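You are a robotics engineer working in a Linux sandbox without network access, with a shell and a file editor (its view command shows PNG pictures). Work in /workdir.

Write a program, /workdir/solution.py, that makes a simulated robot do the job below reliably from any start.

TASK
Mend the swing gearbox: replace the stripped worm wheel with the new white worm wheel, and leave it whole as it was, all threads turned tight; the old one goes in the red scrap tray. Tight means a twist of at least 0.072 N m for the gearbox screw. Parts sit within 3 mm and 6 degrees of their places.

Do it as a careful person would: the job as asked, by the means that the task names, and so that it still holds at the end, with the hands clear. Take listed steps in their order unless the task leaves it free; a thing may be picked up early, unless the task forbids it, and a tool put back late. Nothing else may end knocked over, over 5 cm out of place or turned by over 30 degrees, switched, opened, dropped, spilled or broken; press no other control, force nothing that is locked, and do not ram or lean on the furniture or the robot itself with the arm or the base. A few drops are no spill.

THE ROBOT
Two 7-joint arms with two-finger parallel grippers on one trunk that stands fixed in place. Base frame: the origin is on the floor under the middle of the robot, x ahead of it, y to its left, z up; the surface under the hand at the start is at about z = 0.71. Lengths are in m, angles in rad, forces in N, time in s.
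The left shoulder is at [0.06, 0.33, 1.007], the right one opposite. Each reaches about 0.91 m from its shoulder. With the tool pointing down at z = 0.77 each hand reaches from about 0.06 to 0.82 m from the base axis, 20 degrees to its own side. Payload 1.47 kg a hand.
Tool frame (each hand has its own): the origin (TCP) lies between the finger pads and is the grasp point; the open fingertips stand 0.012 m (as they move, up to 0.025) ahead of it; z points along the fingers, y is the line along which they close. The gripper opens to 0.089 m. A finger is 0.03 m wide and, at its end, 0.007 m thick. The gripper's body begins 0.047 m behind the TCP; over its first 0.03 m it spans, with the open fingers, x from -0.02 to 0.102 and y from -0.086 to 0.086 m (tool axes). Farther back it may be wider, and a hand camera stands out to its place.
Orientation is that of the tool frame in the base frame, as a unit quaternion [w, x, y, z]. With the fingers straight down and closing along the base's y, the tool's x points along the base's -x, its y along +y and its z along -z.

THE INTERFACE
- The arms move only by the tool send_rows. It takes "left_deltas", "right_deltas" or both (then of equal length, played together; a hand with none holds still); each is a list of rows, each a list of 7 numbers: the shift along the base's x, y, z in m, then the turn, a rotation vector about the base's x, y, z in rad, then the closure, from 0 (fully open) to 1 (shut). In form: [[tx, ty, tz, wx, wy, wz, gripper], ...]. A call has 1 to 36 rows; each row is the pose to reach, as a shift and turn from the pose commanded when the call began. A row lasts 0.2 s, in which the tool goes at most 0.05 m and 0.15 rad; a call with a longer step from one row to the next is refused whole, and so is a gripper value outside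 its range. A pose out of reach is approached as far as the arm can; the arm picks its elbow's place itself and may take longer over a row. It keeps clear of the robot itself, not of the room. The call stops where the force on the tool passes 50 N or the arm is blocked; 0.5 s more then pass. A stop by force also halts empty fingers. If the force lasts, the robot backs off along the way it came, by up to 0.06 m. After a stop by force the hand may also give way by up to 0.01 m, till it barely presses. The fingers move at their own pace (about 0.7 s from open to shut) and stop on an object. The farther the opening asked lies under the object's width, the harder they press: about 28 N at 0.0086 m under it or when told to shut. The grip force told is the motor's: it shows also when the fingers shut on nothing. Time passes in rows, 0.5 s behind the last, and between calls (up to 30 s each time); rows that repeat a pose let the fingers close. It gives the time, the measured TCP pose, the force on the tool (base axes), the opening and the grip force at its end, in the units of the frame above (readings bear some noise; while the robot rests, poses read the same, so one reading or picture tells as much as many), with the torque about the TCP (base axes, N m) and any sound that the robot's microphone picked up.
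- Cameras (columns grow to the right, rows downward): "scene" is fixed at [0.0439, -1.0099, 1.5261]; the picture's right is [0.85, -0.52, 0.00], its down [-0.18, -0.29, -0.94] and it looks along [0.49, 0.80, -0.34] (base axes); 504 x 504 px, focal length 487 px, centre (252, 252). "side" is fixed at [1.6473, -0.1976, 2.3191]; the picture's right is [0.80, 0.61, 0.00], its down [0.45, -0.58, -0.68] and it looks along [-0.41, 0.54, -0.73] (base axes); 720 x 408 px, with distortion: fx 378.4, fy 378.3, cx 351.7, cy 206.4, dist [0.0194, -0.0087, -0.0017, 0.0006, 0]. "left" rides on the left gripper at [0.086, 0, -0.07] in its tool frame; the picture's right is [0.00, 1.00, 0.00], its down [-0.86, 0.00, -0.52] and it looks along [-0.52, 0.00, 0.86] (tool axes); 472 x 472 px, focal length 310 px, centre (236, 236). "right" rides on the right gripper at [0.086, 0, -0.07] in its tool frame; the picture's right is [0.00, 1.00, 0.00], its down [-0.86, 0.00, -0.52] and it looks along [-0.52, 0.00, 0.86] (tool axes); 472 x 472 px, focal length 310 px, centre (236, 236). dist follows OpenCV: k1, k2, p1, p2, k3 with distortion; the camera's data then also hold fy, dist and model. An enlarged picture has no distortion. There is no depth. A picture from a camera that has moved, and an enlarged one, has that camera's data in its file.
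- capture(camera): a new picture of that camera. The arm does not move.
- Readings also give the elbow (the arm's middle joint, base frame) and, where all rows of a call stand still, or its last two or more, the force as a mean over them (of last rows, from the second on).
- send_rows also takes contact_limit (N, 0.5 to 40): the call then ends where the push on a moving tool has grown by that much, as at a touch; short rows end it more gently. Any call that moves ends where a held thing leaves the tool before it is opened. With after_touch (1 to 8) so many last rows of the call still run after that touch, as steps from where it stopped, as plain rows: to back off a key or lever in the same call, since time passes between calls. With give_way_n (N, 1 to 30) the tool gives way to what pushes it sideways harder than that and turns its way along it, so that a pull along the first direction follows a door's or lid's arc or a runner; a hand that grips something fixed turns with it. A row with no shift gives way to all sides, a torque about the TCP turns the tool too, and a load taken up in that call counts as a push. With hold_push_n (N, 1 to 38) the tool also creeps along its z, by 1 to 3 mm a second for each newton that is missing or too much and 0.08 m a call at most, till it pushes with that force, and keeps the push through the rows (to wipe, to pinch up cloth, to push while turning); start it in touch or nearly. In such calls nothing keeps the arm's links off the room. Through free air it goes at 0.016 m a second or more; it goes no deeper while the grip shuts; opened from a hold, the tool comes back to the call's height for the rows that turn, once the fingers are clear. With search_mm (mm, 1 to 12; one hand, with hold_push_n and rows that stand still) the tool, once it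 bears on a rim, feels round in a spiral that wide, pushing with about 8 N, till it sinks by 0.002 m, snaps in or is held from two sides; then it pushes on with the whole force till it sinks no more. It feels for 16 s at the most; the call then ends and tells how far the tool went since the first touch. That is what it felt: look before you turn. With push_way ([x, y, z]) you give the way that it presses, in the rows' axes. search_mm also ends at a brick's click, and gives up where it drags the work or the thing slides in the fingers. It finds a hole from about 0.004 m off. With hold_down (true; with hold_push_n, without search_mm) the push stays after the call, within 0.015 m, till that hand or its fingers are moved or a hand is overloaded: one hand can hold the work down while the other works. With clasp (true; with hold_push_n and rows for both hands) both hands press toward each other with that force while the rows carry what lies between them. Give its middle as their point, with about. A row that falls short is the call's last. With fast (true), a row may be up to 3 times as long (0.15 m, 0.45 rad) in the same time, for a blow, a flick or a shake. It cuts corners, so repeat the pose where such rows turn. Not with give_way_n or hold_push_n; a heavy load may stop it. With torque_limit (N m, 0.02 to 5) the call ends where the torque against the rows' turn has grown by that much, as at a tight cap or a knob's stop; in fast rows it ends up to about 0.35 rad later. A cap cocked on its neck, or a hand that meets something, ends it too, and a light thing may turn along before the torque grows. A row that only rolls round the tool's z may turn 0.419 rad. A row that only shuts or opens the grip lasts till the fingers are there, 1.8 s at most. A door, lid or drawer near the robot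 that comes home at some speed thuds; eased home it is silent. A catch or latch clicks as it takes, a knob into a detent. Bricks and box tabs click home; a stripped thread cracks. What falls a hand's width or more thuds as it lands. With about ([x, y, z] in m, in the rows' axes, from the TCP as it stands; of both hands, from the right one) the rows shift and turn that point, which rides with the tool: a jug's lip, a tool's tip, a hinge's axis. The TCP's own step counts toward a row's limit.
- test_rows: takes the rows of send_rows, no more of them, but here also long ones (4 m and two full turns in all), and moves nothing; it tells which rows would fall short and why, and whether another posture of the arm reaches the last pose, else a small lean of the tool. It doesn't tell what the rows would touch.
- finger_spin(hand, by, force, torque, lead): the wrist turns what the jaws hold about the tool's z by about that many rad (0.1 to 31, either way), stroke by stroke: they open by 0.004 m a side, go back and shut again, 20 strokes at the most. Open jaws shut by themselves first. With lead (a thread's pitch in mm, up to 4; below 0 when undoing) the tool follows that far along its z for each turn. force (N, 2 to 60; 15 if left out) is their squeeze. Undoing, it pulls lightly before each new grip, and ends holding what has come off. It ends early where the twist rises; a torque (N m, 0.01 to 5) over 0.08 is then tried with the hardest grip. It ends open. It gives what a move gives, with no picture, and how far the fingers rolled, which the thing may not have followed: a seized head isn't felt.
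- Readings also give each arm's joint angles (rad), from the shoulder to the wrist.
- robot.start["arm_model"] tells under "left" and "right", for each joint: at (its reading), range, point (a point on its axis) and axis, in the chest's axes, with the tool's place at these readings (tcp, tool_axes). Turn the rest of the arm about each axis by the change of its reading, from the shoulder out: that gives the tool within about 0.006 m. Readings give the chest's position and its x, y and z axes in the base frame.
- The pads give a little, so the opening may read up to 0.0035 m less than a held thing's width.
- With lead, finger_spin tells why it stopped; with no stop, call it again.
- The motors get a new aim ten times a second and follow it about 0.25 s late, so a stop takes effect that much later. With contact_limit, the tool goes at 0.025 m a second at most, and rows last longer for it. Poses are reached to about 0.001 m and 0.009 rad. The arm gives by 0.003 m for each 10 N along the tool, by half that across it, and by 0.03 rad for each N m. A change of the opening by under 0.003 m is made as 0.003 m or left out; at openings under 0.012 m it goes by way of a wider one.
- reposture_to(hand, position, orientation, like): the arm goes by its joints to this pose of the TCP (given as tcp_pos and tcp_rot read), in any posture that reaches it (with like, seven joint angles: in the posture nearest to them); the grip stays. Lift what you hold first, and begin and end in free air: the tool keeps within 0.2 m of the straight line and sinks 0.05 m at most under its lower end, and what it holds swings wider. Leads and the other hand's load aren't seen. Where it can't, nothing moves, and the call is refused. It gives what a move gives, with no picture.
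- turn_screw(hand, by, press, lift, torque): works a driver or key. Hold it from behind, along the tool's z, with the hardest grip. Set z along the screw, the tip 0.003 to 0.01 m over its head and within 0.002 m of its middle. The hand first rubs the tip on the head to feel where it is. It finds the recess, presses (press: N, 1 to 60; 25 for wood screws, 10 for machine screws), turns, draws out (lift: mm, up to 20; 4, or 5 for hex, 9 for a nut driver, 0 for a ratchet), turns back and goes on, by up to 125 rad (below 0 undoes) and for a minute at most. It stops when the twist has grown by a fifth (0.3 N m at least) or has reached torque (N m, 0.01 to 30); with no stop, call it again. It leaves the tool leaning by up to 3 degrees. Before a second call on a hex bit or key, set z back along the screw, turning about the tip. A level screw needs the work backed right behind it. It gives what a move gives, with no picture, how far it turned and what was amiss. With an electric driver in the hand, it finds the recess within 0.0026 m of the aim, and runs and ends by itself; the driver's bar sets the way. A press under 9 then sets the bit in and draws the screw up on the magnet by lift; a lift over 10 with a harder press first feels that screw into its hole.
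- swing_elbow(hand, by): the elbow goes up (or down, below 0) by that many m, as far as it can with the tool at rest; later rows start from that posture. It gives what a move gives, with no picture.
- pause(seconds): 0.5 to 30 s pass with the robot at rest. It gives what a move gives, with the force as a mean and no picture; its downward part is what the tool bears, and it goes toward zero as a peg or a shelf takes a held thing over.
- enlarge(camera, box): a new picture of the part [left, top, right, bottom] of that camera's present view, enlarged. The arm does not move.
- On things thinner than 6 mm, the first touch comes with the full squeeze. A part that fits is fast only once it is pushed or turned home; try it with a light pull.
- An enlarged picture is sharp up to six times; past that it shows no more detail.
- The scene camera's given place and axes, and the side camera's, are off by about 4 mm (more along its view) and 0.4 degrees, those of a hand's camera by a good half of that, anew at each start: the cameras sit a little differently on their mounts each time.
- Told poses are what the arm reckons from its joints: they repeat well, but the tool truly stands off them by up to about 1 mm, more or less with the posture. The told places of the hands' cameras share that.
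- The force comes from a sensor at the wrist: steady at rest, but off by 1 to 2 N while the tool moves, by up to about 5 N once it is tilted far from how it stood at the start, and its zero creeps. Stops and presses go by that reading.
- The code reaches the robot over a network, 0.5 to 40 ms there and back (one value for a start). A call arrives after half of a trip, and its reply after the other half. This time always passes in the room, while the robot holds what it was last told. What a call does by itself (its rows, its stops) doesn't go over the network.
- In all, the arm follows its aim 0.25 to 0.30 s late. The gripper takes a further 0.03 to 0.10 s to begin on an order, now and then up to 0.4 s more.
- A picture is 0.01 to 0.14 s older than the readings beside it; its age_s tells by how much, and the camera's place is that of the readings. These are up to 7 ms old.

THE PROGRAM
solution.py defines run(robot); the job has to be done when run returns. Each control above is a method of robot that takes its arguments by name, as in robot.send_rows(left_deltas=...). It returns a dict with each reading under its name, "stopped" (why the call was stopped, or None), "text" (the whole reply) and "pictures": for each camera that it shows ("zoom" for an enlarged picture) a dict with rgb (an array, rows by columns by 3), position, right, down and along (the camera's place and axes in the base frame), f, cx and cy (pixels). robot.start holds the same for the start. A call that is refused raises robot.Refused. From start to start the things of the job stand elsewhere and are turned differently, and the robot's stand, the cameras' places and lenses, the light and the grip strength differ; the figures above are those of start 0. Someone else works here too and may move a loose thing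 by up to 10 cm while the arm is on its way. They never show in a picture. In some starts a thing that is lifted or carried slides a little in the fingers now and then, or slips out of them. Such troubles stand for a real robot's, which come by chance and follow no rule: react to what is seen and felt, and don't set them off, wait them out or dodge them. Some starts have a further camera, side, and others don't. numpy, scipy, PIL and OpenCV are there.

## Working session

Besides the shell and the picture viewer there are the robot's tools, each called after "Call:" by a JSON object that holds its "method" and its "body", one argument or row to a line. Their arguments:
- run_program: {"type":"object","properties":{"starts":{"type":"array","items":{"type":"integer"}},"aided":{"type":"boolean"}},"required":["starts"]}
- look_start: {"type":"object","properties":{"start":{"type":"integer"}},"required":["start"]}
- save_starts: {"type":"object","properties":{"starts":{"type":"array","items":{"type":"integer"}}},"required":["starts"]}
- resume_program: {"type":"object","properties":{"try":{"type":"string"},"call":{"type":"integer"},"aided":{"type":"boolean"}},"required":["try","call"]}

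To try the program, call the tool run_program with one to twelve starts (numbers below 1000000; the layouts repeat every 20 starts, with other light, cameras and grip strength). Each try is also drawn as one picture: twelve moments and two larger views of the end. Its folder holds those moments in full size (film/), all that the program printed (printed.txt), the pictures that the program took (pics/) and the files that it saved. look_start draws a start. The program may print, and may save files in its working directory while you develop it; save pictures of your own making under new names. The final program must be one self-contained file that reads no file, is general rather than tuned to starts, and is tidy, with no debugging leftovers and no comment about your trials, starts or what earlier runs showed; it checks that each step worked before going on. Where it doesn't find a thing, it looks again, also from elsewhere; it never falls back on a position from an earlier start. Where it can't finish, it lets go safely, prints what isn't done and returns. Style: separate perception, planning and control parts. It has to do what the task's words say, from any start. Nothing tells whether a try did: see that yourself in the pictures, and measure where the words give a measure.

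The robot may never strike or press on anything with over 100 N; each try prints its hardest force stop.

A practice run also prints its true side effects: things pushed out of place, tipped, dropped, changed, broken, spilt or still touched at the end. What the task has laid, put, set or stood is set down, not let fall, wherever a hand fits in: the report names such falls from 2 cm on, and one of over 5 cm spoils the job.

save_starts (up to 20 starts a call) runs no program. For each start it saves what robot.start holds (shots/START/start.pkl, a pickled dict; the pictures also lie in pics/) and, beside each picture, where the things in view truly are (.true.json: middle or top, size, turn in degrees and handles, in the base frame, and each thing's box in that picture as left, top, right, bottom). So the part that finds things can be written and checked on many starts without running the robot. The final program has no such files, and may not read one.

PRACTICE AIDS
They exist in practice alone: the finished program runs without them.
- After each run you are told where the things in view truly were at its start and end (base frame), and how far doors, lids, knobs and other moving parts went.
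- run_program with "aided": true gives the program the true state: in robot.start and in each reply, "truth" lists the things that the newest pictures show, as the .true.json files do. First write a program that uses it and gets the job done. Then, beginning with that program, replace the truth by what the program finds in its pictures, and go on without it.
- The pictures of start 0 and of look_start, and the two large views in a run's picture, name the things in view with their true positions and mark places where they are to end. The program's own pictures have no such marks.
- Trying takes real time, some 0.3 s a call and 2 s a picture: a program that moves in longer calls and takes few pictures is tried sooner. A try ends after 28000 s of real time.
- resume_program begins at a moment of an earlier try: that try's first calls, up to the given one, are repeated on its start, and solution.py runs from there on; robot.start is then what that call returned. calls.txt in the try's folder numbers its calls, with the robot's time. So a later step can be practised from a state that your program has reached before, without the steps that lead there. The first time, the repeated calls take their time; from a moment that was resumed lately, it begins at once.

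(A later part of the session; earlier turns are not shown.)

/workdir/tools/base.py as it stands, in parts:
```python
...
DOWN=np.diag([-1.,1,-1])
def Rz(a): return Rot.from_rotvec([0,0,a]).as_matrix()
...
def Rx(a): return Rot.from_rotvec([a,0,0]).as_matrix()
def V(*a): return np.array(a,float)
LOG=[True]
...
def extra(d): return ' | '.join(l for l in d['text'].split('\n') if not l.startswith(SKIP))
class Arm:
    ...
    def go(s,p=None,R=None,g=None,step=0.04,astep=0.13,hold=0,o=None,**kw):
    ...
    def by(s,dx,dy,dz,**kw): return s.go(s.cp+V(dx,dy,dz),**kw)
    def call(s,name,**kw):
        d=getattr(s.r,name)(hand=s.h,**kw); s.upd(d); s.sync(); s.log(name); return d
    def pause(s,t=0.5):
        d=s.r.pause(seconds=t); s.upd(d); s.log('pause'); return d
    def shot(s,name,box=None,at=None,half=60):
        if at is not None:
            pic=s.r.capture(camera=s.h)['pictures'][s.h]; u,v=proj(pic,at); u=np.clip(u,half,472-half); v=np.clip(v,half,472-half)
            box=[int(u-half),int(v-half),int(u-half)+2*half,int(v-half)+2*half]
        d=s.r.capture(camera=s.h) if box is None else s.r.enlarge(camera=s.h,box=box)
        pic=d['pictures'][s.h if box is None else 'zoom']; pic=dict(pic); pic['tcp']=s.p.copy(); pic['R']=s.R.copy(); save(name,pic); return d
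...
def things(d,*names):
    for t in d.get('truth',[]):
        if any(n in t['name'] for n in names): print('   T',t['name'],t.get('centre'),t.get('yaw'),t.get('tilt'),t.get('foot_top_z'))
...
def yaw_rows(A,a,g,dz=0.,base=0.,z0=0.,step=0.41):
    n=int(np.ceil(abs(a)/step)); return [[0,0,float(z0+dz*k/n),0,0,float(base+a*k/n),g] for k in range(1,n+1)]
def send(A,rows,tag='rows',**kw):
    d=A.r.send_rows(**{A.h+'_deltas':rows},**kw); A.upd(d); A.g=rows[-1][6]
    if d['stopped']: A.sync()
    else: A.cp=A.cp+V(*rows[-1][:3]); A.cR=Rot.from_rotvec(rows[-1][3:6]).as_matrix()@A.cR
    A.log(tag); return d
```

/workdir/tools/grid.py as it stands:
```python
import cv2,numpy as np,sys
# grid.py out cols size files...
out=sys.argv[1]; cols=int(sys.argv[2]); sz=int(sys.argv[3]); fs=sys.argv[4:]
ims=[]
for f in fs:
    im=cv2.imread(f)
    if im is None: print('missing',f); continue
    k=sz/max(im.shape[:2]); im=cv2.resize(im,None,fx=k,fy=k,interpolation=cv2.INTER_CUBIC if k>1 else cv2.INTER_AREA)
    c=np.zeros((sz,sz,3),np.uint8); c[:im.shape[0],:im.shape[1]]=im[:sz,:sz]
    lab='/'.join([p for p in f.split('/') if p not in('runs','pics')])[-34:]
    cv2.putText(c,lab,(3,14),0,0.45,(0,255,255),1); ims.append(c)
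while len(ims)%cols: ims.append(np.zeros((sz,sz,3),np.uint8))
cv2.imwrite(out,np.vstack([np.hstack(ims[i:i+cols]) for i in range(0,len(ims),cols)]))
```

View /workdir/tmp/g.png

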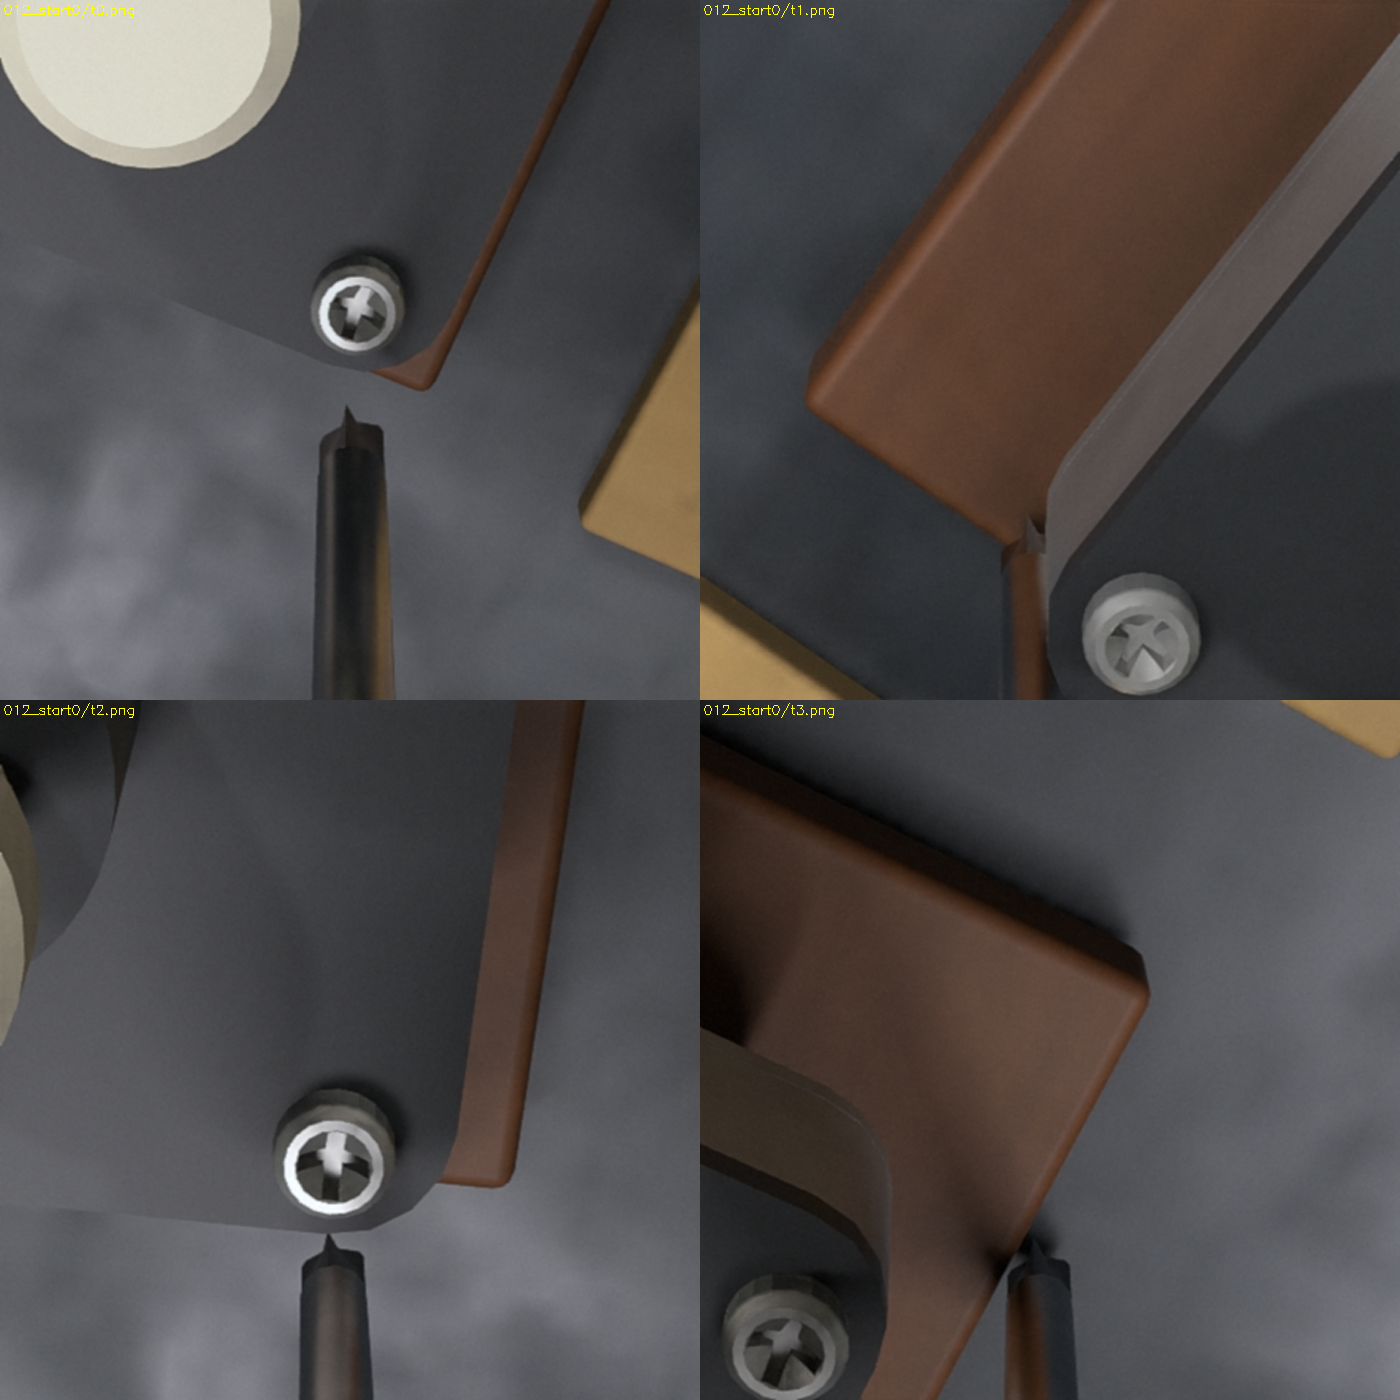

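```bash
cd /workdir && cat tools/base.py > solution.py && cat >> solution.py <<'E'
def J(A): print(A.h,A.d[A.h+'_joint angles'],A.d[A.h+'_elbow'])
def T(d,name): return [t for t in d['truth'] if name in t['name']]
def run(robot):
    R=Arm(robot,'right'); L=Arm(robot,'left'); LOG[0]=False
    dr=T(robot.start,'driver')[0]; c=V(*dr['centre']); yaw=np.radians(dr['yaw']); d=V(np.cos(yaw),np.sin(yaw),0)
    L.go([0.38,0.15,1.03]); send(L,yaw_rows(L,1.5*np.pi,0))
    H=V(0.40,-0.08,1.0)
    RL=Rx(-np.pi/2)@Rz(-np.pi/2)@DOWN
    L.go(H+V(0,0.13,0),RL,o=0.06)
    R.go(V(c[0]-0.06,c[1],0.84),DOWN,hold=1); R.shot('a0')
    R.go(V(c[0]+0.06,c[1],0.87),DOWN,hold=1); R.shot('a1')
    R.go(V(c[0],c[1],0.9),DOWN)
    send(R,yaw_rows(R,-1.5*np.pi,0))
    Y=Rz(np.pi/2)@DOWN
    g=c-0.080*d; g[2]=0.7465
    R.go(g+V(0,0,0.08),Rz(yaw+np.pi)@DOWN,o=0.052); R.shot('d0')
    R.go(g,contact_limit=3); R.go(g=1,hold=1)
    R.go(g+V(0,0,0.04),step=0.01)
    R.go([0.42,-0.27,0.95],Y)
    s=np.radians(3.4); Q=Rx(np.pi/2-s)
    Hr=H+V(0,0,0.068)+Q@V(0,0,0.0125)
    R.go(Hr+V(0,-0.05,0),Q@Y)
    R.go(Hr,hold=2)
    L.go(H+V(0,0.008,0),contact_limit=4,hold=1)
    L.go(g=1,hold=1)
    R.go(o=0.055,hold=1)
    R.go(H+V(0,0,0.06),Y,hold=2)
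    R.go(g=1,hold=1)
    L.go(o=0.06,hold=1); L.by(0,0.14,0)
    R.shot('t0',box=[196,130,276,210]); things(L.shot('d8'),'driver')
    send(R,yaw_rows(R,np.pi/2,1)); R.pause(); things(L.shot('d9'),'driver')
    L.by(0,0.1,0)
E
```

```text
(no output)
```

Call:
{"method": "run_program", "body": {
  "starts": [0,1,2,3],
  "aided": true
}}

```text
start 0: the program ran to its end; ended at 48 s after 30 calls; force stops 0; side effects: gear driver is still touched; picture: runs/013_start0/film.png
truly, at the start (base frame, m): pedestal fan motor middle [0.497, -0.101, 0.766], turned -88.0 degrees; white worm wheel middle [0.536, -0.286, 0.736], turned 135.0 degrees; black gearbox cover middle [0.498, -0.151, 0.788], turned -88.0 degrees; gearbox screw middle [0.466, -0.122, 0.773], turned -88.0 degrees; gearbox screw middle [0.468, -0.182, 0.773], turned -88.0 degrees; gearbox screw middle [0.53, -0.18, 0.773], turned -88.0 degrees; cream pull knob middle [0.498, -0.151, 0.823], turned -88.0 degrees; gear scrap top [0.509, 0.087, 0.714], turned -80.0 degrees; blue screwdriver middle [0.467, -0.34, 0.733], turned -90.0 degrees; gear board middle [0.515, -0.34, 0.721], turned -90.0 degrees; red scrap tray middle [0.509, 0.087, 0.722], turned -80.0 degrees; gearbox leaflet middle [0.706, -0.098, 0.844], turned -90.0 degrees; copper wire middle [0.63, 0.333, 0.718]
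truly, at the end (base frame, m): pedestal fan motor middle [0.497, -0.101, 0.766], turned -88.0 degrees; white worm wheel middle [0.536, -0.286, 0.736], turned 135.0 degrees; black gearbox cover middle [0.498, -0.151, 0.788], turned -88.0 degrees; gearbox screw middle [0.466, -0.122, 0.773], turned -88.0 degrees; gearbox screw middle [0.468, -0.182, 0.773], turned -88.0 degrees; cream pull knob middle [0.498, -0.151, 0.823], turned -88.0 degrees; gear scrap top [0.509, 0.087, 0.714], turned -80.0 degrees; blue screwdriver middle [0.404, -0.079, 0.987], turned 3.0 degrees; red scrap tray middle [0.509, 0.087, 0.722], turned -80.0 degrees; copper wire middle [0.63, 0.333, 0.718]; gearbox leaflet middle [0.706, -0.098, 0.844], turned -90.0 degrees; gear board middle [0.515, -0.34, 0.721], turned -90.0 degrees
   T blue screwdriver [0.401, -0.083, 0.987] -85.0 87 [0.884, 1.09]
   T blue screwdriver [0.404, -0.079, 0.987] 2.0 87 [0.884, 1.09]

start 1: the program ran to its end; ended at 49 s after 30 calls; force stops 0; side effects: gear driver is still touched; picture: runs/013_start1/film.png
truly, at the start (base frame, m): pedestal fan motor middle [0.665, 0.045, 0.766], turned -90.0 degrees; white worm wheel middle [0.717, -0.14, 0.736], turned 73.0 degrees; black gearbox cover middle [0.665, -0.005, 0.788], turned -90.0 degrees; gearbox screw middle [0.634, -0.035, 0.773], turned -90.0 degrees; gearbox screw middle [0.696, -0.035, 0.773], turned -90.0 degrees; cream pull knob middle [0.665, -0.005, 0.823], turned -90.0 degrees; gear scrap top [0.676, 0.24, 0.714], turned -76.0 degrees; blue screwdriver middle [0.612, -0.187, 0.733], turned -88.0 degrees; gear board middle [0.66, -0.186, 0.721], turned -88.0 degrees; red scrap tray middle [0.676, 0.24, 0.722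], turned -76.0 degrees
truly, at the end (base frame, m): pedestal fan motor middle [0.665, 0.045, 0.766], turned -90.0 degrees; black gearbox cover middle [0.665, -0.005, 0.788], turned -90.0 degrees; cream pull knob middle [0.665, -0.005, 0.823], turned -90.0 degrees; gear scrap top [0.676, 0.24, 0.714], turned -76.0 degrees; blue screwdriver middle [0.405, -0.08, 0.987], turned -7.0 degrees; red scrap tray middle [0.676, 0.24, 0.722], turned -76.0 degrees; gear board middle [0.659, -0.186, 0.721], turned -88.0 degrees
   T blue screwdriver [0.4, -0.085, 0.987] -100.0 87 [0.884, 1.09]
   T blue screwdriver [0.405, -0.08, 0.987] -7.0 86 [0.884, 1.09]

start 2: the program ran to its end; ended at 49 s after 30 calls; force stops 0; side effects: gear driver is still touched; picture: runs/013_start2/film.png
truly, at the start (base frame, m): pedestal fan motor middle [0.529, 0.009, 0.766], turned -91.0 degrees; white worm wheel middle [0.673, -0.203, 0.736], turned -73.0 degrees; black gearbox cover middle [0.528, -0.041, 0.788], turned -91.0 degrees; gearbox screw middle [0.498, -0.011, 0.773], turned -91.0 degrees; gearbox screw middle [0.497, -0.071, 0.773], turned -91.0 degrees; gearbox screw middle [0.559, -0.072, 0.773], turned -91.0 degrees; cream pull knob middle [0.528, -0.041, 0.823], turned -91.0 degrees; gear scrap top [0.621, 0.181, 0.714], turned -91.0 degrees; blue screwdriver middle [0.567, -0.24, 0.733], turned -90.0 degrees; red scrap tray middle [0.621, 0.181, 0.722], turned -91.0 degrees; gear board middle [0.615, -0.24, 0.721], turned -90.0 degrees
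truly, at the end (base frame, m): pedestal fan motor middle [0.529, 0.009, 0.766], turned -91.0 degrees; white worm wheel middle [0.673, -0.203, 0.736], turned -73.0 degrees; black gearbox cover middle [0.528, -0.041, 0.788], turned -91.0 degrees; gearbox screw middle [0.498, -0.011, 0.773], turned -91.0 degrees; gearbox screw middle [0.497, -0.071, 0.773], turned -91.0 degrees; cream pull knob middle [0.528, -0.041, 0.823], turned -91.0 degrees; gear scrap top [0.621, 0.181, 0.714], turned -91.0 degrees; blue screwdriver middle [0.404, -0.08, 0.987], turned -7.0 degrees; red scrap tray middle [0.621, 0.181, 0.722], turned -91.0 degrees; gear board middle [0.615, -0.24, 0.721], turned -90.0 degrees
   T blue screwdriver [0.4, -0.084, 0.987] -97.0 87 [0.884, 1.09]
   T blue screwdriver [0.404, -0.08, 0.987] -7.0 87 [0.884, 1.089]

start 3: the program ran to its end; ended at 48 s after 30 calls; force stops 0; side effects: gear driver is still touched; picture: runs/013_start3/film.png
truly, at the start (base frame, m): pedestal fan motor middle [0.458, -0.098, 0.766], turned -83.0 degrees; white worm wheel middle [0.616, -0.312, 0.736], turned 158.0 degrees; black gearbox cover middle [0.464, -0.148, 0.788], turned -83.0 degrees; gearbox screw middle [0.43, -0.122, 0.773], turned -83.0 degrees; gearbox screw middle [0.437, -0.181, 0.773], turned -83.0 degrees; gearbox screw middle [0.499, -0.174, 0.773], turned -83.0 degrees; cream pull knob middle [0.464, -0.148, 0.823], turned -83.0 degrees; gear scrap top [0.612, 0.05, 0.714], turned -91.0 degrees; blue screwdriver middle [0.564, -0.341, 0.733], turned -90.0 degrees; gear board middle [0.612, -0.342, 0.721], turned -90.0 degrees; gearbox leaflet middle [0.806, -0.098, 0.844], turned -90.0 degrees; red scrap tray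 middle [0.612, 0.05, 0.722], turned -91.0 degrees
truly, at the end (base frame, m): pedestal fan motor middle [0.458, -0.098, 0.766], turned -83.0 degrees; white worm wheel middle [0.616, -0.312, 0.736], turned 158.0 degrees; black gearbox cover middle [0.464, -0.148, 0.788], turned -83.0 degrees; gearbox screw middle [0.43, -0.122, 0.773], turned -83.0 degrees; gearbox screw middle [0.437, -0.181, 0.773], turned -83.0 degrees; gearbox screw middle [0.499, -0.174, 0.773], turned -83.0 degrees; cream pull knob middle [0.464, -0.148, 0.823], turned -83.0 degrees; gear scrap top [0.612, 0.05, 0.714], turned -91.0 degrees; blue screwdriver middle [0.404, -0.08, 0.986], turned -4.0 degrees; red scrap tray middle [0.612, 0.05, 0.722], turned -91.0 degrees
90 F [-0.1  0.4  0.2] Tz 0.0 o 0.0887 head pan, tilt: [-0.23, 0.855]
7 go l [0.4007 0.0505 1.0004] y-180 F [-0.7  0.5  0.5] Tz 0.06 o 0.06 head pan, tilt: [-0.23, 0.855]
9 go r [ 0.5032 -0.3405  0.8396] y-0 F [ 0.1 -0.2 -0.2] Tz 0.01 o 0.0887 head pan, tilt: [-0.23, 0.855]
10 go r [ 0.6238 -0.3411  0.8699] y-0 F [ 0.  -0.1  0. ] Tz 0.01 o 0.0887 head pan, tilt: [-0.23, 0.855]
12 go r [ 0.5637 -0.3416  0.8995] y-0 F [-0.4 -0.1 -0.5] Tz 0.02 o 0.0887 head pan, tilt: [-0.23, 0.855]
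14 rows r [ 0.5644 -0.3411  0.9002] y90 F [ 0.2 -0.1  0.1] Tz 0.0 o 0.0887 head pan, tilt: [-0.23, 0.855]
16 go r [ 0.5643 -0.2607  0.8267] y90 F [ 0.3 -0.3 -0.2] Tz 0.01 o 0.0521 head pan, tilt: [-0.23, 0.855]
19 go r [ 0.5638 -0.2607  0.7468] y90 F [ 0.  -0.2  0. ] Tz 0.0 o 0.0521 head pan, tilt: [-0.23, 0.855]
21 go r [ 0.5638 -0.2607  0.7468] y90 F [-0.2  0.1  0.1] Tz 0.0 o 0.0336 head pan, tilt: [-0.23, 0.855]
22 go r [ 0.5642 -0.2613  0.7863] y90 F [ 0.1 -0.7 -1.1] Tz 0.0 o 0.0336 head pan, tilt: [-0.23, 0.855]
24 go r [ 0.4194 -0.2697  0.95  ] y90 F [ 0.2 -0.3 -0.8] Tz 0.0 o 0.0336 head pan, tilt: [-0.23, 0.855]
27 go r [ 0.4002 -0.1429  1.0689] y89 F [-0.7 -0.2 -0.9] Tz 0.03 o 0.0336 head pan, tilt: [-0.23, 0.855]
29 go r [ 0.3995 -0.093   1.0686] y89 F [-0.2  0.  -0.9] Tz 0.1 o 0.0336 head pan, tilt: [-0.23, 0.855]
34 go l [ 0.3998 -0.072   1.0003] y-180 F [-0.8  0.5  0.3] Tz 0.09 o 0.06 head pan, tilt: [-0.23, 0.855]
36 go l [ 0.4001 -0.0719  1.0003] y-180 F [ 0.2 -0.5  0.3] Tz 0.37 o 0.0272 head pan, tilt: [-0.23, 0.855]
37 go r [ 0.4001 -0.0922  1.0688] y87 F [-0.7 -0.1 -0.1] Tz 0.03 o 0.0553 head pan, tilt: [-0.23, 0.855]
40 go r [ 0.4002 -0.0801  1.0601] y90 F [ 0.1 -0.1  0. ] Tz 0.0 o 0.0553 head pan, tilt: [-0.23, 0.855]
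42 go r [ 0.3999 -0.0802  1.0602] y90 F [-2.   0.3  0.7] Tz -0.02 o 0.0336 head pan, tilt: [-0.23, 0.855]
43 go l [ 0.4002 -0.0719  1.    ] y0 F [-0.3  0.3  0.5] Tz 0.03 o 0.06 head pan, tilt: [-0.23, 0.855]
44 go l [0.3996 0.0681 0.9997] y-18 F [-0.2  0.   0.7] Tz 0.0 o 0.06 head pan, tilt: [-0.23, 0.855]
   T blue screwdriver [0.4, -0.083, 0.986] -92.0 86 [0.883, 1.089]
46 rows r [ 0.4004 -0.0802  1.06  ] y-180 F [-0.2  0.1  0. ] Tz 0.0 o 0.0336 head pan, tilt: [-0.23, 0.855]
47 pause r [ 0.4004 -0.0802  1.06  ] y180 F [-0.1  0.1  0. ] Tz 0.0 o 0.0336 head pan, tilt: [-0.23, 0.855]
   T blue screwdriver [0.404, -0.08, 0.986] -4.0 86 [0.884, 1.089]
48 go l [0.3996 0.1687 0.9994] y-18 F [-0.4  0.3  0.7] Tz 0.04 o 0.06 head pan, tilt: [-0.23, 0.855]
```

```bash
cd /workdir && python3 tools/grid.py tmp/g.png 4 472 runs/013_start0/{t0,d8,d9,a0,a1,d0}.png runs/013_start2/t0.png runs/013_start3/t0.png; python3 -c "
import pickle
for s in range(4):
    p=pickle.load(open(f'runs/013_start{s}/t0.pkl','rb')); print(p['f'],p['cx'],p['cy'],p['R'].T@(p['position']-p['tcp']))"
```

```text
1826.2 236.0 625.4 [ 0.08589626 -0.00134497 -0.07000374]
1826.2 236.0 625.4 [ 0.08619789 -0.00124547 -0.07034759]
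1826.2 236.0 625.4 [ 0.08650265 -0.00117973 -0.07032823]
1826.2 236.0 625.4 [ 0.08600175 -0.00117844 -0.0702    ]
```

View /workdir/tmp/g.png

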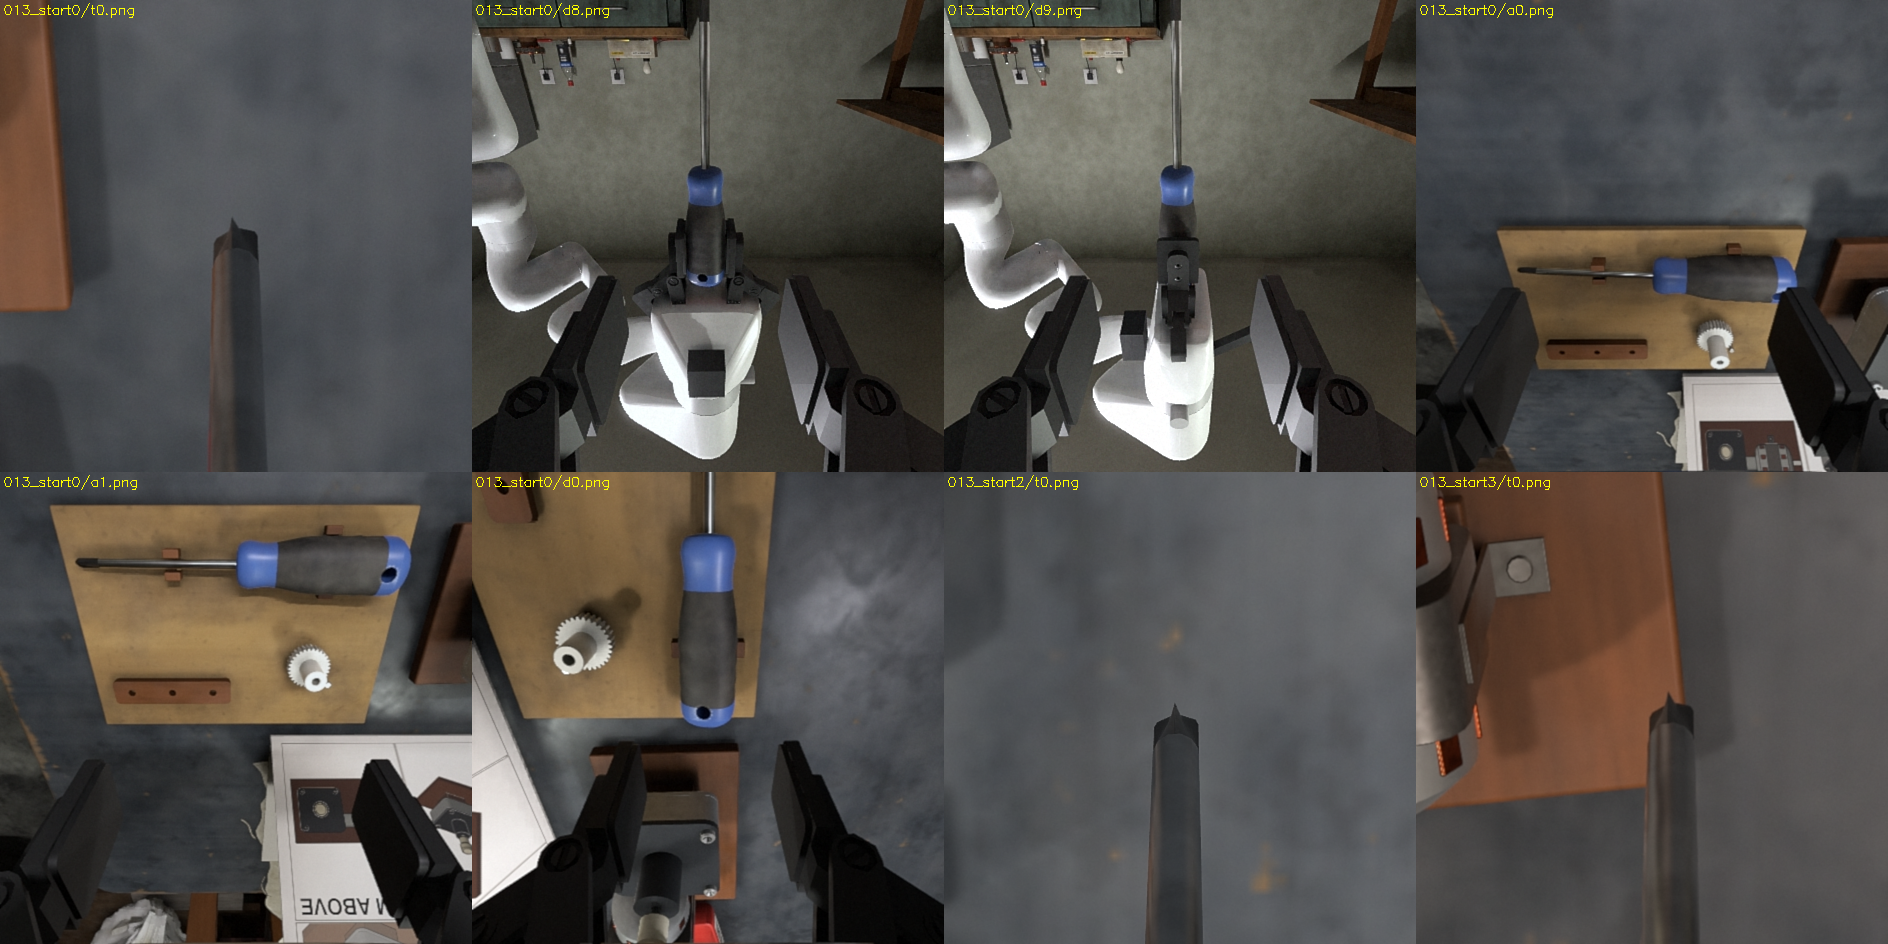

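```bash
cd /workdir && sed -i "s/^SKIP=.*/SKIP=('time_s','left_','right_','chest','right joints','left joints','head pan')/" tools/base.py && cat tools/base.py > solution.py && cat >> solution.py <<'E'
def J(A): print(A.h,A.d[A.h+'_joint angles'],A.d[A.h+'_elbow'])
def run(robot):
    R=Arm(robot,'right'); L=Arm(robot,'left'); LOG[0]=False; R.g=1
    s=V(0.4682,-0.182,0)
    def T(n):
        for t in R.shot(n,box=[196,130,276,210])['truth']:
            if t['name']=='gearbox screw' and np.linalg.norm(V(*t['centre'][:2])-s[:2])<0.01: print('   T',t['centre'],t['yaw'],t['foot_top_z'])
    R.go(s+V(0,0,1.04)); R.go(s+V(0,0,0.962),hold=2); T('t0'); J(R)
    LOG[0]=True
    for k,tq in enumerate((0.08,0.12,0.2,0.3,0.5)):
        R.call('turn_screw',by=4,press=10,lift=4,torque=tq); T(f't{k+1}'); J(R); print(R.R[:,2])
E
```

```text
(no output)
```

Call:
{"method": "resume_program", "body": {
  "try": "013_start0",
  "call": 30,
  "aided": true
}}

```text
start 0: the program ran to its end; ended at 107 s after 13 calls; force stops 0; side effects: gear driver is still touched; picture: runs/014_start0/film.png
truly, at the start (base frame, m): pedestal fan motor middle [0.497, -0.101, 0.766], turned -88.0 degrees; white worm wheel middle [0.536, -0.286, 0.736], turned 135.0 degrees; black gearbox cover middle [0.498, -0.151, 0.788], turned -88.0 degrees; gearbox screw middle [0.466, -0.122, 0.773], turned -88.0 degrees; gearbox screw middle [0.468, -0.182, 0.773], turned -88.0 degrees; gearbox screw middle [0.53, -0.18, 0.773], turned -88.0 degrees; cream pull knob middle [0.498, -0.151, 0.823], turned -88.0 degrees; gear scrap top [0.509, 0.087, 0.714], turned -80.0 degrees; blue screwdriver middle [0.467, -0.34, 0.733], turned -90.0 degrees; gear board middle [0.515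, -0.34, 0.721], turned -90.0 degrees; red scrap tray middle [0.509, 0.087, 0.722], turned -80.0 degrees; gearbox leaflet middle [0.706, -0.098, 0.844], turned -90.0 degrees; copper wire middle [0.63, 0.333, 0.718]
truly, at the end (base frame, m): pedestal fan motor middle [0.497, -0.101, 0.766], turned -88.0 degrees; white worm wheel middle [0.536, -0.286, 0.736], turned 135.0 degrees; black gearbox cover middle [0.498, -0.151, 0.788], turned -88.0 degrees; gearbox screw middle [0.466, -0.122, 0.773], turned -88.0 degrees; gearbox screw middle [0.468, -0.182, 0.773], turned -146.0 degrees; gearbox screw middle [0.53, -0.18, 0.773], turned -88.0 degrees; cream pull knob middle [0.498, -0.151, 0.823], turned -88.0 degrees; gear scrap top [0.509, 0.087, 0.714], turned -80.0 degrees; blue screwdriver middle [0.472, -0.18, 0.88], turned 29.0 degrees; gear board middle [0.515, -0.34, 0.721], turned -90.0 degrees; gearbox leaflet middle [0.706, -0.098, 0.844], turned -90.0 degrees; red scrap tray middle [0.509, 0.087, 0.722], turned -80.0 degrees; copper wire middle [0.63, 0.333, 0.718]
   T [0.468, -0.182, 0.773] -88.0 [0.765, 0.78]
right [1.021, -0.138, -0.648, 2.175, -0.096, 1.08, 0.429] [0.088, -0.346, 1.3029]
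76 turn_screw r [ 0.4675 -0.1829  0.9526] y-107 F [-0.1 -0.1 -0.2] Tz 0.0 o 0.0337 turned: 0.07 | stopped: the twist has grown
   T [0.468, -0.182, 0.773] -95.0 [0.765, 0.78]
right [1.1, -0.147, -0.73, 2.204, -0.103, 1.042, -0.848] [0.089, -0.349, 1.3029]
[ 0.0028  0.0096 -1.    ]
84 turn_screw r [ 0.4685 -0.1823  0.9524] y-117 F [ 0.3 -0.3  0.2] Tz 0.01 o 0.0337 turned: 0.087 | stopped: the twist has grown
   T [0.468, -0.182, 0.773] -109.0 [0.765, 0.78]
right [1.058, -0.131, -0.689, 2.196, -0.087, 1.049, -0.691] [0.0899, -0.3449, 1.303]
[-0.0025  0.0079 -1.    ]
92 turn_screw r [ 0.4698 -0.1827  0.9524] y-130 F [-0.5  0.1  0.9] Tz 0.01 o 0.0337 turned: 0.07 | stopped: the twist has grown
   T [0.468, -0.182, 0.773] -122.0 [0.765, 0.78]
right [1.012, -0.115, -0.653, 2.185, -0.068, 1.054, -0.482] [0.0909, -0.34, 1.3029]
[-0.0087  0.0092 -0.9999]
99 turn_screw r [ 0.4694 -0.1824  0.9523] y-143 F [-0.2 -0.2  0.3] Tz 0.0 o 0.0337 turned: 0.07 | stopped: the twist has grown
   T [0.468, -0.182, 0.773] -132.0 [0.765, 0.78]
right [0.972, -0.115, -0.609, 2.189, -0.068, 1.051, -0.25] [0.09, -0.34, 1.3029]
[-0.0038  0.005  -1.    ]
107 turn_screw r [ 0.4687 -0.1816  0.9523] y-156 F [ 0.1  0.  -0.5] Tz 0.0 o 0.0337 turned: 0.07 | stopped: the twist has grown
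   T [0.468, -0.182, 0.773] -146.0 [0.765, 0.78]
right [0.932, -0.12, -0.564, 2.197, -0.075, 1.044, -0.007] [0.0879, -0.3391, 1.3031]
[ 0.0043 -0.0011 -1.    ]
```

```bash
cd /workdir && tail -13 runs/014_start0/calls.txt; python3 tools/grid.py tmp/g.png 3 472 runs/014_start0/t{0,1,5}.png; cat tools/base.py > solution.py && cat >> solution.py <<'E'
def run(robot):
    R=Arm(robot,'right'); L=Arm(robot,'left'); LOG[0]=False; R.g=1
    s=V(0.4682,-0.182,0)
    def T(n):
        for t in R.shot(n,box=[196,130,276,210])['truth']:
            if t['name']=='gearbox screw' and np.linalg.norm(V(*t['centre'][:2])-s[:2])<0.01: return t['yaw']
    def yaw(): return round(float(np.degrees(np.arctan2(-R.R[1,0],-R.R[0,0]))),1)
    R.go(hold=5,hold_push_n=10); print(R.p,R.F,R.T,extra(R.d))
    for k,a in enumerate([3,3,3,3,-6,-6,-6,-6,-6,-6,6,6,6,6,6,6,6,6,6,6,10,10,10,10,10,10,15,15,15,15,15,15]):
        send(R,[[0,0,0,0,0,-np.radians(a),1]]*3)
        print(yaw(),R.T[2],R.F,R.p[2],T('t') if k%2 else '')
E
```

```text
31 49.1 s send_rows
32 50.5 s send_rows
33 50.5 s enlarge
34 76.2 s turn_screw
35 76.2 s enlarge
36 83.7 s turn_screw
37 83.8 s enlarge
38 91.5 s turn_screw
39 91.5 s enlarge
40 99.3 s turn_screw
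41 99.3 s enlarge
42 107.0 s turn_screw
43 107.0 s enlarge
```

View /workdir/tmp/g.png

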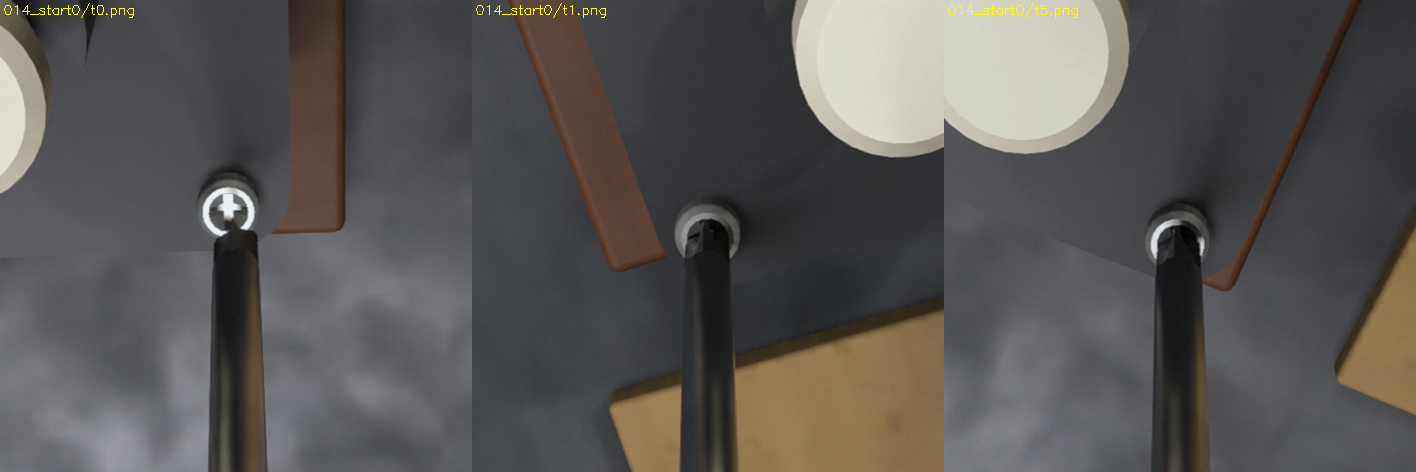

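Call:
{"method": "resume_program", "body": {
  "try": "014_start0",
  "call": 34,
  "aided": true
}}

```text
start 0: the program ran to its end; ended at 116 s after 49 calls; force stops 0; side effects: gear driver is still touched; picture: runs/015_start0/film.png
truly, at the start (base frame, m): pedestal fan motor middle [0.497, -0.101, 0.766], turned -88.0 degrees; white worm wheel middle [0.536, -0.286, 0.736], turned 135.0 degrees; black gearbox cover middle [0.498, -0.151, 0.788], turned -88.0 degrees; gearbox screw middle [0.466, -0.122, 0.773], turned -88.0 degrees; gearbox screw middle [0.468, -0.182, 0.773], turned -88.0 degrees; gearbox screw middle [0.53, -0.18, 0.773], turned -88.0 degrees; cream pull knob middle [0.498, -0.151, 0.823], turned -88.0 degrees; gear scrap top [0.509, 0.087, 0.714], turned -80.0 degrees; blue screwdriver middle [0.467, -0.34, 0.733], turned -90.0 degrees; gear board middle [0.515, -0.34, 0.721], turned -90.0 degrees; red scrap tray middle [0.509, 0.087, 0.722], turned -80.0 degrees; gearbox leaflet middle [0.706, -0.098, 0.844], turned -90.0 degrees; copper wire middle [0.63, 0.333, 0.718]
truly, at the end (base frame, m): pedestal fan motor middle [0.497, -0.101, 0.766], turned -88.0 degrees; white worm wheel middle [0.536, -0.286, 0.736], turned 135.0 degrees; black gearbox cover middle [0.498, -0.151, 0.788], turned -88.0 degrees; gearbox screw middle [0.466, -0.122, 0.773], turned -88.0 degrees; gearbox screw middle [0.468, -0.182, 0.773], turned 150.0 degrees; gearbox screw middle [0.53, -0.18, 0.773], turned -88.0 degrees; cream pull knob middle [0.498, -0.151, 0.823], turned -88.0 degrees; gear scrap top [0.509, 0.087, 0.714], turned -80.0 degrees; blue screwdriver middle [0.471, -0.187, 0.88], turned -16.0 degrees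; gear board middle [0.515, -0.34, 0.721], turned -90.0 degrees; gearbox leaflet middle [0.706, -0.098, 0.844], turned -90.0 degrees; red scrap tray middle [0.509, 0.087, 0.722], turned -80.0 degrees; copper wire middle [0.63, 0.333, 0.718]
[ 0.4684 -0.1825  0.9524] [-2.  -0.8  9.8] [-0.1   0.24  0.01] 
-109.8 0.02 [-1.3 -0.6  7.9] 0.9523 
-112.6 0.09 [-1.2 -0.3  7.9] 0.9523 -98.0
-115.6 0.13 [-1.6  0.1  7. ] 0.9524 
-118.2 0.14 [-1.3 -0.2  7.5] 0.9524 -103.0
-112.8 -0.01 [-1.4 -0.1  7.2] 0.9525 
-107.0 -0.07 [-1.7  0.1  7.4] 0.9524 -101.0
-100.9 -0.05 [-0.8 -0.2  7.3] 0.9524 
-95.1 -0.04 [-1.1 -0.1  7.5] 0.9524 -89.0
-88.9 -0.01 [-1.  -0.3  7.1] 0.9525 
-82.8 -0.01 [-0.8 -0.3  7.4] 0.9524 -76.0
-88.7 0.0 [-0.9  0.1  7.1] 0.9524 
-94.8 0.01 [-1.2 -0.3  7.3] 0.9525 -82.0
-100.8 0.04 [-1.4 -0.3  7.6] 0.9525 
-106.6 0.08 [-1.  -0.6  7.5] 0.9525 -92.0
-112.7 0.09 [-1.2  0.   7.3] 0.9525 
-118.6 0.14 [-1.2 -0.4  7.1] 0.9525 -104.0
-124.5 0.17 [-1.2 -0.4  7.1] 0.9523 
-130.5 0.27 [-1.3 -0.5  6.9] 0.9523 -115.0
-136.1 0.25 [-1.2 -0.4  7. ] 0.9523 
-142.2 0.29 [-1.6 -0.3  7.2] 0.9523 -127.0
-152.0 0.36 [-1.1 -0.4  6.9] 0.9523 
-161.9 0.44 [-1.2 -0.7  7.4] 0.9523 -147.0
-171.7 0.52 [-1.3 -0.6  7. ] 0.9523 
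178.5 0.68 [-0.9 -0.8  7.4] 0.9524 -166.0
168.6 0.74 [-1.2 -0.7  7.2] 0.9522 
159.0 0.79 [-1.2 -1.   7.1] 0.9522 174.0
144.1 0.82 [-0.7 -0.6  6.2] 0.9522 
128.3 0.56 [-0.7 -0.9  6.8] 0.9516 164.0
114.1 0.88 [-0.5 -1.2  5.2] 0.9515 
98.8 0.8 [-0.5 -0.7  5.1] 0.9511 151.0
83.0 0.5 [-0.3 -0.2  4.5] 0.9508 
67.8 0.37 [-1.1 -0.5  5.5] 0.9509 150.0
```

```bash
cd /workdir && python3 tools/grid.py tmp/g.png 5 380 $(for s in $(seq 0 19); do ls shots/$s/pics/*right.png; done); python3 tools/grid.py tmp/g2.png 5 380 $(for s in $(seq 0 19); do ls shots/$s/pics/*left.png; done); cat > tmp/a.py <<'E'
import json,glob,pickle,numpy as np
for s in range(20):
    th={}
    for f in glob.glob(f'shots/{s}/pics/*.true.json'):
        for t in json.load(open(f))['things']: th[t['name']]=t
    g=th['black gearbox cover']; b=th['gear board']; t=th['red scrap tray']; w=th['white worm wheel']; l=th.get('gearbox leaflet',{}).get('centre')
    rest=[(k,v.get('centre')) for k,v in th.items() if not any(n in k for n in('gear','screw','knob','motor','tray','wheel'))]
    print(s,g['centre'][:2],g['yaw'],'B',b['centre'][:2],'T',t['centre'][:2],'W',np.round(np.array(w['centre'][:2])-b['centre'][:2],3),'L',l,'clear %.3f'%(b['centre'][0]+0.094+0.071-g['centre'][0]-0.04-0.102),rest)
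E
python3 tmp/a.py
```

```text
0 [0.498, -0.151] -88.0 B [0.515, -0.34] T [0.509, 0.087] W [0.021 0.054] L [0.706, -0.098, 0.844] clear 0.040 [('copper wire', [0.63, 0.333, 0.718])]
1 [0.665, -0.005] -90.0 B [0.66, -0.186] T [0.676, 0.24] W [0.057 0.046] L None clear 0.018 []
2 [0.528, -0.041] -91.0 B [0.615, -0.24] T [0.621, 0.181] W [0.058 0.037] L None clear 0.110 []
3 [0.464, -0.148] -83.0 B [0.612, -0.342] T [0.612, 0.05] W [0.004 0.03 ] L [0.806, -0.098, 0.844] clear 0.171 []
4 [0.464, -0.101] -97.0 B [0.515, -0.29] T [0.523, 0.143] W [0.015 0.008] L [0.706, -0.048, 0.844] clear 0.074 []
5 [0.534, 0.001] -95.0 B [0.609, -0.205] T [0.624, 0.239] W [0.001 0.063] L None clear 0.098 []
6 [0.502, -0.108] -91.0 B [0.515, -0.29] T [0.525, 0.121] W [ 0.009 -0.001] L [0.706, -0.048, 0.844] clear 0.036 []
7 [0.501, -0.05] -88.0 B [0.615, -0.24] T [0.611, 0.193] W [0.001 0.008] L [0.806, 0.002, 0.844] clear 0.137 []
8 [0.499, -0.08] -42.0 B [0.512, -0.296] T [0.515, 0.133] W [0.017 0.035] L [0.706, -0.048, 0.844] clear 0.036 [('copper wire', [0.63, 0.383, 0.718])]
9 [0.472, -0.093] -94.0 B [0.565, -0.29] T [0.568, 0.138] W [0.004 0.033] L [0.756, -0.048, 0.844] clear 0.116 []
10 [0.472, -0.056] -92.0 B [0.515, -0.24] T [0.518, 0.199] W [ 0.005 -0.025] L [0.706, 0.002, 0.844] clear 0.066 []
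11 [0.396, -0.138] -136.0 B [0.515, -0.34] T [0.514, 0.107] W [ 0.067 -0.022] L [0.706, -0.098, 0.844] clear 0.142 [('copper wire', [0.63, 0.333, 0.718])]
12 [0.608, -0.104] -92.0 B [0.61, -0.295] T [0.622, 0.143] W [0.057 0.022] L [0.806, -0.048, 0.844] clear 0.025 []
13 [0.459, -0.002] -75.0 B [0.515, -0.19] T [0.515, 0.23] W [0.057 0.003] L [0.706, 0.052, 0.844] clear 0.079 []
14 [0.464, -0.144] -92.0 B [0.515, -0.34] T [0.515, 0.109] W [0.059 0.022] L [0.706, -0.098, 0.844] clear 0.074 [('copper wire', [0.63, 0.333, 0.718])]
15 [0.532, -0.049] -92.0 B [0.565, -0.24] T [0.571, 0.191] W [0.055 0.076] L [0.756, 0.002, 0.844] clear 0.056 []
16 [0.576, -0.052] -84.0 B [0.615, -0.24] T [0.619, 0.181] W [0.046 0.087] L None clear 0.062 [('copper wire', [0.73, 0.433, 0.718])]
17 [0.41, -0.036] -73.0 B [0.565, -0.29] T [0.568, 0.102] W [0.03  0.008] L [0.756, -0.048, 0.844] clear 0.178 []
18 [0.349, -0.039] -136.0 B [0.51, -0.244] T [0.519, 0.212] W [ 0.077 -0.009] L [0.706, 0.002, 0.844] clear 0.184 [('copper wire', [0.63, 0.433, 0.718])]
19 [0.461, -0.051] -98.0 B [0.515, -0.24] T [0.518, 0.206] W [0.064 0.019] L [0.706, 0.002, 0.844] clear 0.077 [('copper wire', [0.63, 0.433, 0.718]), ('work cloth', [0.878, 0.193, 0.711])]
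```

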